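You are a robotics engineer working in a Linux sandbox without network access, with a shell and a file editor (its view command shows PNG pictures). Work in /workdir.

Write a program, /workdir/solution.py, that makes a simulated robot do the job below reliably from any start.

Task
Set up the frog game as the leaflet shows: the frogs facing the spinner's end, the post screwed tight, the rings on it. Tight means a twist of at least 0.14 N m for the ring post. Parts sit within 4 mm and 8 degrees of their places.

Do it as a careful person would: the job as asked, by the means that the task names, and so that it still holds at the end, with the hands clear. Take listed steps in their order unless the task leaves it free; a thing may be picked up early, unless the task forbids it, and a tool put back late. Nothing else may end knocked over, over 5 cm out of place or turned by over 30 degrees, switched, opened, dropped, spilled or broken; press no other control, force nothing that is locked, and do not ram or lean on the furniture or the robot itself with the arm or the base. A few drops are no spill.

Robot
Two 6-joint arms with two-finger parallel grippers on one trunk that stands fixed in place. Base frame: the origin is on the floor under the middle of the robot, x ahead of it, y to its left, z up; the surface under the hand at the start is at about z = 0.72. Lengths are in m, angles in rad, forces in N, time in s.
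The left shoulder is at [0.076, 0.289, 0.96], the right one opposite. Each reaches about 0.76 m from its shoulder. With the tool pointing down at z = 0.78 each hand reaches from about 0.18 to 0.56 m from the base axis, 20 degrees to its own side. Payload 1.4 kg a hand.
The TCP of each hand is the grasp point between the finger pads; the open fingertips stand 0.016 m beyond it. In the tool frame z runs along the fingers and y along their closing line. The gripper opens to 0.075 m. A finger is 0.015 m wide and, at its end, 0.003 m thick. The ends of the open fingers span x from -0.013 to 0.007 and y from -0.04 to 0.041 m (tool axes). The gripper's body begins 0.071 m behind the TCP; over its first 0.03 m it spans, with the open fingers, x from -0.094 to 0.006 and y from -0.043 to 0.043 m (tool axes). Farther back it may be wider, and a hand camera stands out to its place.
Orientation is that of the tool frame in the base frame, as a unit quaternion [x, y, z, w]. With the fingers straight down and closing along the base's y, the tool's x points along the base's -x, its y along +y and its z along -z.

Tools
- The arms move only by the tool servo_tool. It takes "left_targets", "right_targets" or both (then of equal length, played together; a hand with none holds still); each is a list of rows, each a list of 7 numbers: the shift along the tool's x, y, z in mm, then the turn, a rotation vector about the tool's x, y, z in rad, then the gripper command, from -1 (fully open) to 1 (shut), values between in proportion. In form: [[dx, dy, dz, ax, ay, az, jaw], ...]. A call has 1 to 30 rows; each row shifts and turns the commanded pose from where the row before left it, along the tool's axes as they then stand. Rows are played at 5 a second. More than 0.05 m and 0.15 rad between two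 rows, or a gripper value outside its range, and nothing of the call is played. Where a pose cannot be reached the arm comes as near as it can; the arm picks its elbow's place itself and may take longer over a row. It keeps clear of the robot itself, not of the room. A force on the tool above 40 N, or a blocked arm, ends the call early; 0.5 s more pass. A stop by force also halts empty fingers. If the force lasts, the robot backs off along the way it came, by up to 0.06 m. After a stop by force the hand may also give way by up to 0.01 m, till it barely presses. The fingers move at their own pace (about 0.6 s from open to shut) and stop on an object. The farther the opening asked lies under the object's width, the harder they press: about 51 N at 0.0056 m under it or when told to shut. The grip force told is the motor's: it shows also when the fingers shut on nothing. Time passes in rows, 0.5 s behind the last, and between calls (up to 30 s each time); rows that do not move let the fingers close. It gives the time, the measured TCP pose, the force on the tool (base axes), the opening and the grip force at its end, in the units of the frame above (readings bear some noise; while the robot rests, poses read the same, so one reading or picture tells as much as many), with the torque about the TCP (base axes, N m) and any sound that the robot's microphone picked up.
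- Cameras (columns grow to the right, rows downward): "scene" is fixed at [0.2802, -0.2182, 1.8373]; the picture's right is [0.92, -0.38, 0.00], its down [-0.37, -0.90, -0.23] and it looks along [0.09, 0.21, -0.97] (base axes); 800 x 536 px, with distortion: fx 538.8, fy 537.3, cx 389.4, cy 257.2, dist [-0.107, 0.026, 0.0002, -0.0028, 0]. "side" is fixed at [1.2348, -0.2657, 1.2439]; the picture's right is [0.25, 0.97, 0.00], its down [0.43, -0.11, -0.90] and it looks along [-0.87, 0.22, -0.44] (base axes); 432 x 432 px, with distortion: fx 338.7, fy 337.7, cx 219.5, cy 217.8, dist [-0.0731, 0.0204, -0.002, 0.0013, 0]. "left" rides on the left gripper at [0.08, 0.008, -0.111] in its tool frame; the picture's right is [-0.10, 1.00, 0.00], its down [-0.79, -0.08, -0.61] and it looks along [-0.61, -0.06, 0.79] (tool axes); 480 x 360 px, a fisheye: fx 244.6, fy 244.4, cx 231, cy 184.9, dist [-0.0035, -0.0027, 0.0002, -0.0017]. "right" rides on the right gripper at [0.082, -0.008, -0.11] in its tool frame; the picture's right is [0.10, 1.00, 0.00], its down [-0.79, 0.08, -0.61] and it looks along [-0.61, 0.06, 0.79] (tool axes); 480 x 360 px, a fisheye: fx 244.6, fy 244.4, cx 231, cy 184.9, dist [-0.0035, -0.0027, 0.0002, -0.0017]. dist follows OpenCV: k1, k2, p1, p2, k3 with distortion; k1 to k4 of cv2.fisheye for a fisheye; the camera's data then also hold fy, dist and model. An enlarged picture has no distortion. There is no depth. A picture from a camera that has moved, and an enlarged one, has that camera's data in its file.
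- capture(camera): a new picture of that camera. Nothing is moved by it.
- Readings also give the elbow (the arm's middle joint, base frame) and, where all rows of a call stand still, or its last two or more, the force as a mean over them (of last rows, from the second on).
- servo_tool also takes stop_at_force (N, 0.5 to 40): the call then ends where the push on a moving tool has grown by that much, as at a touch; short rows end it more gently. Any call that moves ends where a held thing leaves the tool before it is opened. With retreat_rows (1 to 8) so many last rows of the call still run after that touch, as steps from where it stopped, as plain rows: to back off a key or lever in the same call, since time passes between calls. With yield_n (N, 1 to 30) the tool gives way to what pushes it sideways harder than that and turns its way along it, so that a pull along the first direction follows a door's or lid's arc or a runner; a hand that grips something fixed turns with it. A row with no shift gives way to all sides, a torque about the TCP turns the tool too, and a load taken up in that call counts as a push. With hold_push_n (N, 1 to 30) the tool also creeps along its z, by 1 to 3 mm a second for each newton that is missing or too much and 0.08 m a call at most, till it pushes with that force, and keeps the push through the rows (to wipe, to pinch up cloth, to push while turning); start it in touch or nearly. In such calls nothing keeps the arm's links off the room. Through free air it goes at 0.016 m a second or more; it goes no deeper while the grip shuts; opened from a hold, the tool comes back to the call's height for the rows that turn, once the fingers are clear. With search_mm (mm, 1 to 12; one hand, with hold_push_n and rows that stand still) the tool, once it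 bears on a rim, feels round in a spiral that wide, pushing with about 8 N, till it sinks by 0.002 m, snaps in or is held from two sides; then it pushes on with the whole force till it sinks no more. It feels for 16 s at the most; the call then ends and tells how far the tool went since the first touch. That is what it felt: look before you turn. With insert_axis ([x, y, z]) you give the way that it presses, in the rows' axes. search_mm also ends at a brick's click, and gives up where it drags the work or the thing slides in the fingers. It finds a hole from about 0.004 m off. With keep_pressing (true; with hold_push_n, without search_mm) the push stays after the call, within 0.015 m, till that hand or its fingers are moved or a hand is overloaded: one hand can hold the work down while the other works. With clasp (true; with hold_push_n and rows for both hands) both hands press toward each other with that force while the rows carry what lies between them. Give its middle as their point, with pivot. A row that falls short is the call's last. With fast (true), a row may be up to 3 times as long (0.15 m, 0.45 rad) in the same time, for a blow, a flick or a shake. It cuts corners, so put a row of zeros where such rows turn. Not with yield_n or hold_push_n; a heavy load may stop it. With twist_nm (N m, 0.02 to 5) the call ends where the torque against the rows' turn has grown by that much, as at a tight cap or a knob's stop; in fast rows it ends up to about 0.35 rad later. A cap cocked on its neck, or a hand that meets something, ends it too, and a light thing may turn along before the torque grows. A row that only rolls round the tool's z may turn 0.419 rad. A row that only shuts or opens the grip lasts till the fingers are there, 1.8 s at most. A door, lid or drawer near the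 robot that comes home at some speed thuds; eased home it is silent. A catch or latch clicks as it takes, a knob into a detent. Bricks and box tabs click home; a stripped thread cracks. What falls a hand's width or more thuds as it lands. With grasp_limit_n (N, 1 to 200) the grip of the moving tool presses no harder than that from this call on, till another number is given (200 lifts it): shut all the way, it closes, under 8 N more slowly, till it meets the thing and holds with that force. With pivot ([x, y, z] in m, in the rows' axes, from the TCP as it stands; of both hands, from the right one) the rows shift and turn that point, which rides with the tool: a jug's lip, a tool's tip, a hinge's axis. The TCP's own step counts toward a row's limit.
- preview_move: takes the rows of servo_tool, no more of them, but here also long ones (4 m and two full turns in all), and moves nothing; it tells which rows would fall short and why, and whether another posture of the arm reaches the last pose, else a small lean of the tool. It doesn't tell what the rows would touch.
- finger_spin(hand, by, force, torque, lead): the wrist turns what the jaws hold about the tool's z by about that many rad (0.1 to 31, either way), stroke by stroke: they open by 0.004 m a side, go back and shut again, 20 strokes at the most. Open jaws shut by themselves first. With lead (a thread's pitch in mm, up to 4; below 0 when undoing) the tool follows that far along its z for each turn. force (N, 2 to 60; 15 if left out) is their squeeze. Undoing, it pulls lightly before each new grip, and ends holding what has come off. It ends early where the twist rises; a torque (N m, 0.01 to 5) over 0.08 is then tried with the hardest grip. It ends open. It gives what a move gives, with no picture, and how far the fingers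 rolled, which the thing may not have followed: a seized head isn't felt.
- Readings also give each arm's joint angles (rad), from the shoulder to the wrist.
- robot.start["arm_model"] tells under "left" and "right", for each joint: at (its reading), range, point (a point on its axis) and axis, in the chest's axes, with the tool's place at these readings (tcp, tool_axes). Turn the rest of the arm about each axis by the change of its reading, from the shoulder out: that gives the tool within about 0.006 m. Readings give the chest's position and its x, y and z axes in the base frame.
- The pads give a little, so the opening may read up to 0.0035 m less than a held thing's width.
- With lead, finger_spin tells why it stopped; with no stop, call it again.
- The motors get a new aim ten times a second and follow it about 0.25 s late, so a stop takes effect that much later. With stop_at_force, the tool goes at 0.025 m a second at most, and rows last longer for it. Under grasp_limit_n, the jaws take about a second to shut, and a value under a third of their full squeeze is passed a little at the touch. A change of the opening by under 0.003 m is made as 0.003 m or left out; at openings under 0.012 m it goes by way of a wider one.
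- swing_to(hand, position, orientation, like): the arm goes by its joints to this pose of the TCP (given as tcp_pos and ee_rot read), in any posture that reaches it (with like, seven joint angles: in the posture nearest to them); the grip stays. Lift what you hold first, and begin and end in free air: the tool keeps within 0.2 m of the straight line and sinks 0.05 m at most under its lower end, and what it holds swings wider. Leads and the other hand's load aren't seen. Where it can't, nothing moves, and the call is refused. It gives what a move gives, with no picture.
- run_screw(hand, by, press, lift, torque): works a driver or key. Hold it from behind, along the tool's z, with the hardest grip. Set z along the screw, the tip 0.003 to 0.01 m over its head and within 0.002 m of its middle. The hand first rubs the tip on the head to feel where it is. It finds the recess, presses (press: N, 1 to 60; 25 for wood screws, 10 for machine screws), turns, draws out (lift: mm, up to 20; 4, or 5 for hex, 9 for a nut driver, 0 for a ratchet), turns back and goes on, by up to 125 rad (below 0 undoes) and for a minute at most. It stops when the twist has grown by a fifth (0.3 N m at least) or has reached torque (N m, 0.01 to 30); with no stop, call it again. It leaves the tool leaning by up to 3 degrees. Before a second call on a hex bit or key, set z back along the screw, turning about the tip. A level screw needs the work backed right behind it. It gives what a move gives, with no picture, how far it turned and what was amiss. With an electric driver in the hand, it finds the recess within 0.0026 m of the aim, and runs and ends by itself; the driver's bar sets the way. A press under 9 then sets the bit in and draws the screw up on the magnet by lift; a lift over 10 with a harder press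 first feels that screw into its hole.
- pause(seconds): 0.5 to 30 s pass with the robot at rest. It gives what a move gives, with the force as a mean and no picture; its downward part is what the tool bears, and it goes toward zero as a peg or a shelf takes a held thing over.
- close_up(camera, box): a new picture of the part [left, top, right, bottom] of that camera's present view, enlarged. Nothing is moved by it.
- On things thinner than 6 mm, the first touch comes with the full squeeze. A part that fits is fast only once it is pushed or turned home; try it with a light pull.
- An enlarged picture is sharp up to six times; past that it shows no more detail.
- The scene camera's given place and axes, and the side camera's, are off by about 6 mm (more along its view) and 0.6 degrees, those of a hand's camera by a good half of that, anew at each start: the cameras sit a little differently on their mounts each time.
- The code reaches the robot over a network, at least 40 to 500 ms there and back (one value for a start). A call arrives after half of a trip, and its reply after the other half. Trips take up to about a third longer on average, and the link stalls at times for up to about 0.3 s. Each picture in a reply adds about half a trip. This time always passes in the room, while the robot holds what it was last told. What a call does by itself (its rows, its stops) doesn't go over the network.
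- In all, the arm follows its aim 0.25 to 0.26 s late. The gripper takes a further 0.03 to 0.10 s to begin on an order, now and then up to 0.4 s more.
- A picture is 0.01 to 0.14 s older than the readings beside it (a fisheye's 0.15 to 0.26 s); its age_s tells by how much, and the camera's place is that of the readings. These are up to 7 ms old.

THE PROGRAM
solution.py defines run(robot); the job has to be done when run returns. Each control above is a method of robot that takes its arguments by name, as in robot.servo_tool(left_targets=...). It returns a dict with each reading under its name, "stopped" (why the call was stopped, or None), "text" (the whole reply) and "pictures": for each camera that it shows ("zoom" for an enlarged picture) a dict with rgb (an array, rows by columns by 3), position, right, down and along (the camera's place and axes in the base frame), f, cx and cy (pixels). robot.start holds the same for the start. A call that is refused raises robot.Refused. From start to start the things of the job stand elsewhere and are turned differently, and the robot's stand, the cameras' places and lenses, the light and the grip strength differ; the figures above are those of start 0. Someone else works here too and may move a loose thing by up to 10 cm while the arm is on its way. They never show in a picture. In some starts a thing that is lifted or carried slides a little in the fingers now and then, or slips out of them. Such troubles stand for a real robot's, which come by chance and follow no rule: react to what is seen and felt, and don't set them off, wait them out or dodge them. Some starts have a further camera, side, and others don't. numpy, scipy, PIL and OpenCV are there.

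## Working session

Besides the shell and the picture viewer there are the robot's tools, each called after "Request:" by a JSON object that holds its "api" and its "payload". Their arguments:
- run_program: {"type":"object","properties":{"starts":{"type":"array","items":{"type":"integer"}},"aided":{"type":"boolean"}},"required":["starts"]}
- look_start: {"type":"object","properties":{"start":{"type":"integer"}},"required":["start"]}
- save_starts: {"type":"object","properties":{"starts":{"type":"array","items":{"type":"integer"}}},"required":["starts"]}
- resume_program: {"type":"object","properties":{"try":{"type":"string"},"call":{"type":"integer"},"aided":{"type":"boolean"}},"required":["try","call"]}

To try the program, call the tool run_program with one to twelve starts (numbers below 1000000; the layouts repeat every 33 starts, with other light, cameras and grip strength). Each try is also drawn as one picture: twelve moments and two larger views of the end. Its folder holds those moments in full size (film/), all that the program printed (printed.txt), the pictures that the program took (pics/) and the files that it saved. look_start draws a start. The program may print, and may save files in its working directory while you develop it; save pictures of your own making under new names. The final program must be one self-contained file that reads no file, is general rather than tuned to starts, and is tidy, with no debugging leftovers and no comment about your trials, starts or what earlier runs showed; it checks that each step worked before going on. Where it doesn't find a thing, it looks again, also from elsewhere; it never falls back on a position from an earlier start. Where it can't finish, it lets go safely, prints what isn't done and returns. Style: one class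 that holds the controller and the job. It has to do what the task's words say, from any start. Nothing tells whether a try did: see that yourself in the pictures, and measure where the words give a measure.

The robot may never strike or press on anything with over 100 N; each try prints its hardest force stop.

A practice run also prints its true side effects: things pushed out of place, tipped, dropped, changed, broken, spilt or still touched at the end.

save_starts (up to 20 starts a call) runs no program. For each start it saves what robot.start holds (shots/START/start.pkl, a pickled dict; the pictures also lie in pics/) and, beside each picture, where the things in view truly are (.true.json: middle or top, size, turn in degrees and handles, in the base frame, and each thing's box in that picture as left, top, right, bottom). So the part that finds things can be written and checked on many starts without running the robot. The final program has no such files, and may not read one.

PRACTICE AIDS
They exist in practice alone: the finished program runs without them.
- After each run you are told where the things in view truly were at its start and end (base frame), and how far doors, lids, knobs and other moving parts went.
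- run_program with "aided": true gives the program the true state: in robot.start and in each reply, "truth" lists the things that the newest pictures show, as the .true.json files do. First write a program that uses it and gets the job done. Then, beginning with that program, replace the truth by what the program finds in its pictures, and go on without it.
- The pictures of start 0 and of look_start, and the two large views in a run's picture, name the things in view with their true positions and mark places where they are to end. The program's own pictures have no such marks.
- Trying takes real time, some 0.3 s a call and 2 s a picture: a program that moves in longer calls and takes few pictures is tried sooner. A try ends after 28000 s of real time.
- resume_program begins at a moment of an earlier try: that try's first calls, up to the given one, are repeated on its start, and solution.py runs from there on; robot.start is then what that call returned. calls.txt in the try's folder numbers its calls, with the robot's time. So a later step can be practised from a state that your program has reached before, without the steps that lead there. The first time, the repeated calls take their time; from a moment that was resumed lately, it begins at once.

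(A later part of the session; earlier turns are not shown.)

```bash
cd /workdir; nproc; free -g | head -2; cat w/tries.sh; cat w/tr.sh; bash w/tries.sh 2>&1 | tail -70; ls -ld --time-style=full-iso runs/061_* ; for d in runs/061_*; do ls -l --time-style=full-iso $d/ck_* | awk '{print $7}' | cut -c1-8 | sort | sed -n '1p;$p' | tr '\n' ' '; echo $d; done
```

```text
2
               total        used        free      shared  buff/cache   available
Mem:               3           0           3           0           0           3
#!/bin/bash
awk '/\] over /{n++} /== checkpoint/{printf "%s:%d ",$3,n;n=0} END{print ""}' runs/$1*/trace.txt
#!/bin/bash
grep -E "TROUBLE|plan|drag|pull|watch|checkpoint|REPLY|tight|slid=True|jiggled|astray=True|misfits|spot|ring down|FAILED|Error" runs/$1*/trace.txt | cut -c1-${2:-150}
0:0 1:4 2:2 leg:4 held:0 0:6 held:0 1:20 2:1 3:5 4:1 5:4 6:2 held:0 on:0 snug:0 7:3 8:1 9:1 10:1 11:1 12:1 13:2 14:1 15:1 16:1 17:1 18:1 19:1 0:0 1:1 2:1 3:1 4:2 5:1 6:1 7:1 8:1 9:1 10:1 11:1 12:1 13:3 14:1 15:1 16:1 17:1 -1:0 0:0 1:1 2:1 3:1 4:5 5:1 6:1 7:2 8:1 9:1 10:1 11:1 12:2 -1:0 0:0 1:2 2:1 3:1 4:1 5:1 6:1 -1:0 0:0 1:2 2:1 3:1 4:3 5:2 6:1 7:1 8:1 8:0 9:1 10:1 9:1 10:1 11:1 12:1 13:1 14:1 15:1 16:1 17:1 18:1 19:1 -1:0 0:0 1:1 2:1 3:1 4:5 5:1 6:1 7:1 8:1 9:1 10:1 11:1 12:1 13:1 14:1 15:1 16:1 17:1 18:1 19:1 -1:0 0:0 1:1 2:2 3:2 4:3 5:1 6:1 7:1 8:1 9:1 10:1 11:1 12:1 13:1 14:1 15:1 16:1 17:1 18:1 19:1 -1:0 0:0 1:1 2:1 3:1 4:4 5:1 6:1 7:1 8:1 9:1 10:1 11:1 12:1 13:1 14:1 15:1 16:1 17:1 18:1 19:1 -1:0 0:0 1:1 2:1 3:1 4:1 5:1 6:1 7:1 8:1 9:5 10:1 11:1 12:1 13:1 14:1 15:1 16:1 17:1 18:1 19:1 -1:0 0:0 1:2 2:1 3:1 4:3 5:1 6:1 7:2 8:1 9:1 10:1 11:1 12:1 13:1 14:1 15:1 16:1 17:1 18:1 19:1 -1:0 0:0 1:2 2:1 3:1 4:1 5:1 6:1 7:1 8:1 9:1 10:1 11:1 12:1 13:1 14:1 15:1 16:1 17:1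 18:1 19:1 -1:0 0:0 1:1 2:1 3:1 4:1 5:1 6:1 7:1 8:1 9:1 10:1 11:1 12:1 13:1 14:1 15:1 16:1 17:1 18:1 19:1 -1:0 0:0 1:1 2:1 3:1 4:1 5:1 6:1 7:1 8:1 9:1 10:1 11:1 12:1 13:1 14:1 15:1 16:1 17:1 18:1 19:1 -1:0 0:0 1:1 2:1 3:1 4:1 5:1 6:1 7:1 8:1 9:1 10:1 11:1 12:1 13:1 14:1 15:1 16:1 17:1 18:1 19:1 -1:0 0:0 1:1 2:1 3:1 4:1 5:1 6:1 7:2 8:1 9:1 10:1 11:1 12:1 13:1 14:1 15:1 16:1 17:1 18:1 19:1 -1:0 0:0 1:1 2:1 3:1 4:1 5:1 6:1 7:1 8:1 9:1 10:1 11:1 12:2 13:1 14:1 15:1 16:1 17:1 18:1 19:1 -1:0 0:0 1:1 2:1 3:1 4:1 5:1 6:1 7:1 8:1 9:1 10:1 11:1 -1:0 0:0 1:1 2:1 3:1 4:2 5:1 6:1 7:1 8:1 9:1 10:1 11:1 12:1 13:1 14:1 15:1 16:1 17:1 18:1 19:1 -1:0 0:0 1:1 2:1 3:1 4:2 5:1 6:1 7:2 8:1 9:1 10:1 11:1 12:1 13:1 14:1 15:1 16:1 17:1 18:1 19:1 -1:0 0:0 1:1 2:1 3:1 4:1 5:1 6:1 7:1 8:1 9:1 10:1 11:1 12:1 13:1 14:1 15:2 16:1 17:1 18:1 19:1 -1:0 0:0 1:1 2:1 3:1 4:1 5:1 6:1 7:1 8:1 9:1 10:1 11:1 12:1 13:1 14:1 15:1 16:1 17:1 18:1 19:1 -1:0 0:0 1:1 2:1 3:1 4:1 5:1 6:1 7:1 8:1 9:1 10:1 11:1 12:1 13:1 14:1 15:1 16:1 17:1 18:1 19:1 -1:0 0:0 1:1 2:1 3:1 4:1 5:1 6:1 7:1 8:1 9:1 10:1 11:1 12:1 13:1 14:1 15:1 16:1 17:1 18:1 -1:0 0:0 1:1 2:1 3:1 4:1 5:1 6:1 7:1 8:1 9:1 10:1 11:1 12:1 13:1 14:1 15:1 16:1 17:1 18:1 -1:0 0:0 1:1 2:1 3:1 4:1 5:1 6:1 7:1 8:1 9:1 10:1 11:1 12:1 13:2 14:1 15:1 16:1 17:1 18:1 19:1 -1:0 0:0 1:1 2:1 3:1 4:1 5:1 6:1 7:1 8:1 9:1 10:1 11:1 12:1 13:1 14:1 15:1 16:1 17:1 18:1 19:1 -1:0 0:0 1:1 2:1 3:1 4:1 5:1 6:1 7:1 8:1 -1:0 0:0 1:1 2:1 3:1 4:1 5:1 6:1 7:1 8:1 9:1 10:1 11:1 12:1 13:1 14:1 15:1 16:1 17:1 18:1 19:1 -1:0 0:0 1:1 2:3 3:1 4:1 5:1 6:1 7:1 8:1 9:1 10:1 11:1 12:1 13:1 14:1 15:1 16:1 17:1 18:1 19:1 -1:0 0:0 1:1 2:1 3:1 4:1 5:1 6:1 7:1 8:1 9:1 10:1 11:1 12:1 13:1 14:1 15:1 16:1 17:1 18:1 19:1 -1:0 0:0 1:1 2:1 3:1 4:1 5:1 6:1 7:1 8:1 9:1 10:1 11:1 12:1 13:1 14:1 15:1 16:1 17:1 18:1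 19:1 -1:0 0:0 1:1 2:1 3:1 4:1 5:1 6:1 7:1 8:1 9:1 10:2 11:1 12:1 13:1 14:1 15:1 16:1 17:1 18:1 19:1 -1:0 0:0 1:1 2:1 3:1 4:1 5:1 6:1 7:1 8:1 9:1 10:1 -1:0 0:0 1:1 2:1 3:1 4:1 5:1 6:1 7:1 8:1 9:1 -1:0 0:0 1:1 2:1 3:1 4:1 5:1 6:1 7:1 8:1 9:1 10:1 11:1 12:1 13:2 14:1 -1:0 0:0 1:1 2:1 3:1 4:2 5:1 6:1 7:1 8:1 9:1 10:1 11:1 12:1 13:1 14:2 15:3 16:1 17:1 18:1 19:1 
drwxr-xr-x 4 agent agent 12288 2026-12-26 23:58:56.048315511 +0000 runs/061_start21
drwxr-xr-x 4 agent agent 12288 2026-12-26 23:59:35.372315511 +0000 runs/061_start22
drwxr-xr-x 4 agent agent  4096 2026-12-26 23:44:31.028315511 +0000 runs/061_start23
drwxr-xr-x 4 agent agent  4096 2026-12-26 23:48:52.744315511 +0000 runs/061_start24
drwxr-xr-x 4 agent agent 20480 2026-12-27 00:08:43.416315511 +0000 runs/061_start25
drwxr-xr-x 4 agent agent 12288 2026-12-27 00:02:23.592315511 +0000 runs/061_start42
23:25:50 23:57:42 runs/061_start21
23:25:39 23:58:30 runs/061_start22
23:25:55 23:43:32 runs/061_start23
23:26:13 23:46:33 runs/061_start24
23:26:47 23:59:17 runs/061_start25
00:00:04 23:59:09 runs/061_start42
```

```bash
cd /workdir; for d in runs/061_*; do echo $d $(grep checkpoint $d/trace.txt | tail -1) pics $(ls $d/pics | wc -l); done; grep -h -E "has slipped|TROUBLE" runs/05[4-9]_*/trace.txt runs/06*/trace.txt | sed 's/^\[[^]]*\] //' | cut -c1-90 | sort | uniq -c | sort -rn | head -40
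```

```text
runs/061_start21 == checkpoint 19 call 574 cpu 120 pics 214
runs/061_start22 == checkpoint 19 call 606 cpu 121 pics 210
runs/061_start23 g.complete(STEPS[k]);checkpoint(g,k+1) pics 150
runs/061_start24 g.complete(STEPS[k]);checkpoint(g,k+1) pics 174
runs/061_start25 g.complete(STEPS[k]);checkpoint(g,k+1) pics 402
runs/061_start42 == checkpoint 19 call 669 cpu 146 pics 244
     12 TROUBLE the left arm was stopped: out of reach 
      8 TROUBLE no way was found to take the small frog to its place 
      6 TROUBLE the spinner is not seen where it was 
      4 TROUBLE the left arm was stopped: stopped in row 6 (left hand): the held thing left the to
      4 TROUBLE no way was found to take the large frog to its place 
      4 TROUBLE no side board was found 
      3 TROUBLE the right arm was stopped: stopped in row 9 (right hand): the held thing left the 
      3 TROUBLE the right arm was stopped: stopped in row 7 (right hand): the held thing left the 
      3 TROUBLE the left arm was stopped: stopped in row 5 (left hand): the held thing left the to
      2 TROUBLE the small frog is not seen where it was 
      2 TROUBLE the small frog has slipped 
      2 TROUBLE the ring is not seen where it was 
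      2 TROUBLE the right arm was stopped: stopped in row 6 (right hand): the held thing left the 
      2 TROUBLE the post is not seen where it was 
      2 TROUBLE the deck is not seen where it was 
      1 TROUBLE the right hand has met something 
      1 TROUBLE the right arm was stopped: stopped in row 5 (right hand): the held thing left the 
      1 TROUBLE the right arm was stopped: stopped in row 19 (right hand): the held thing left the
      1 TROUBLE the right arm was stopped: stopped in row 1 (right hand): the force on the tool pa
      1 TROUBLE the post has slipped 
      1 TROUBLE the left hand has met something 
      1 TROUBLE the large frog is not seen where it was 
```

```bash
cd /workdir; for f in runs/05[0-9]_*/trace.txt runs/06*/trace.txt; do grep -n -E "has slipped|leaves|left the|slid out" $f | head -5 | sed "s#^#$(dirname $f | cut -c6-) #" | cut -c1-170; done | grep TROUBLE | head -70
```

```text
054_start17 35:[43 124s] TROUBLE the left arm was stopped: stopped in row 5 (left hand): the held thing left the tool; the commanded pose is now the measured one 
054_start17 168:[222 487s] TROUBLE the right arm was stopped: stopped in row 19 (right hand): the held thing left the tool; the commanded pose is now the measured one 
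059_start34 169:[223 408s] TROUBLE the post has slipped 
059_start34 318:[491 916s] TROUBLE the left arm was stopped: stopped in row 6 (left hand): the held thing left the tool; the commanded pose is now the measured one 
059_start34 349:[541 1014s] TROUBLE the small frog has slipped 
059_start36 371:[545 1147s] TROUBLE the right arm was stopped: stopped in row 7 (right hand): the held thing left the tool; the commanded pose is now the measured one 
059_start40 175:[228 409s] TROUBLE the right arm was stopped: stopped in row 5 (right hand): the held thing left the tool; the commanded pose is now the measured one 
060_start40 163:[203 363s] TROUBLE the right arm was stopped: stopped in row 9 (right hand): the held thing left the tool; the commanded pose is now the measured one 
060_start41 225:[345 806s] TROUBLE the left arm was stopped: stopped in row 6 (left hand): the held thing left the tool; the commanded pose is now the measured one 
060_start42 35:[41 86s] TROUBLE the right arm was stopped: stopped in row 9 (right hand): the held thing left the tool; the commanded pose is now the measured one 
060_start44 311:[474 859s] TROUBLE the right arm was stopped: stopped in row 6 (right hand): the held thing left the tool; the commanded pose is now the measured one 
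060_start44 319:[485 877s] TROUBLE the right arm was stopped: stopped in row 7 (right hand): the held thing left the tool; the commanded pose is now the measured one 
061_start21 198:[305 625s] TROUBLE the left arm was stopped: stopped in row 6 (left hand): the held thing left the tool; the commanded pose is now the measured one 
061_start24 195:[263 493s] TROUBLE the right arm was stopped: stopped in row 6 (right hand): the held thing left the tool; the commanded pose is now the measured one 
061_start24 276:[416 840s] TROUBLE the left arm was stopped: stopped in row 6 (left hand): the held thing left the tool; the commanded pose is now the measured one 
061_start25 327:[489 1137s] TROUBLE the left arm was stopped: stopped in row 5 (left hand): the held thing left the tool; the commanded pose is now the measured one 
061_start42 233:[333 639s] TROUBLE the small frog has slipped 
061_start42 262:[391 744s] TROUBLE the right arm was stopped: stopped in row 9 (right hand): the held thing left the tool; the commanded pose is now the measured one 
061_start42 307:[453 850s] TROUBLE the right arm was stopped: stopped in row 7 (right hand): the held thing left the tool; the commanded pose is now the measured one 
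```

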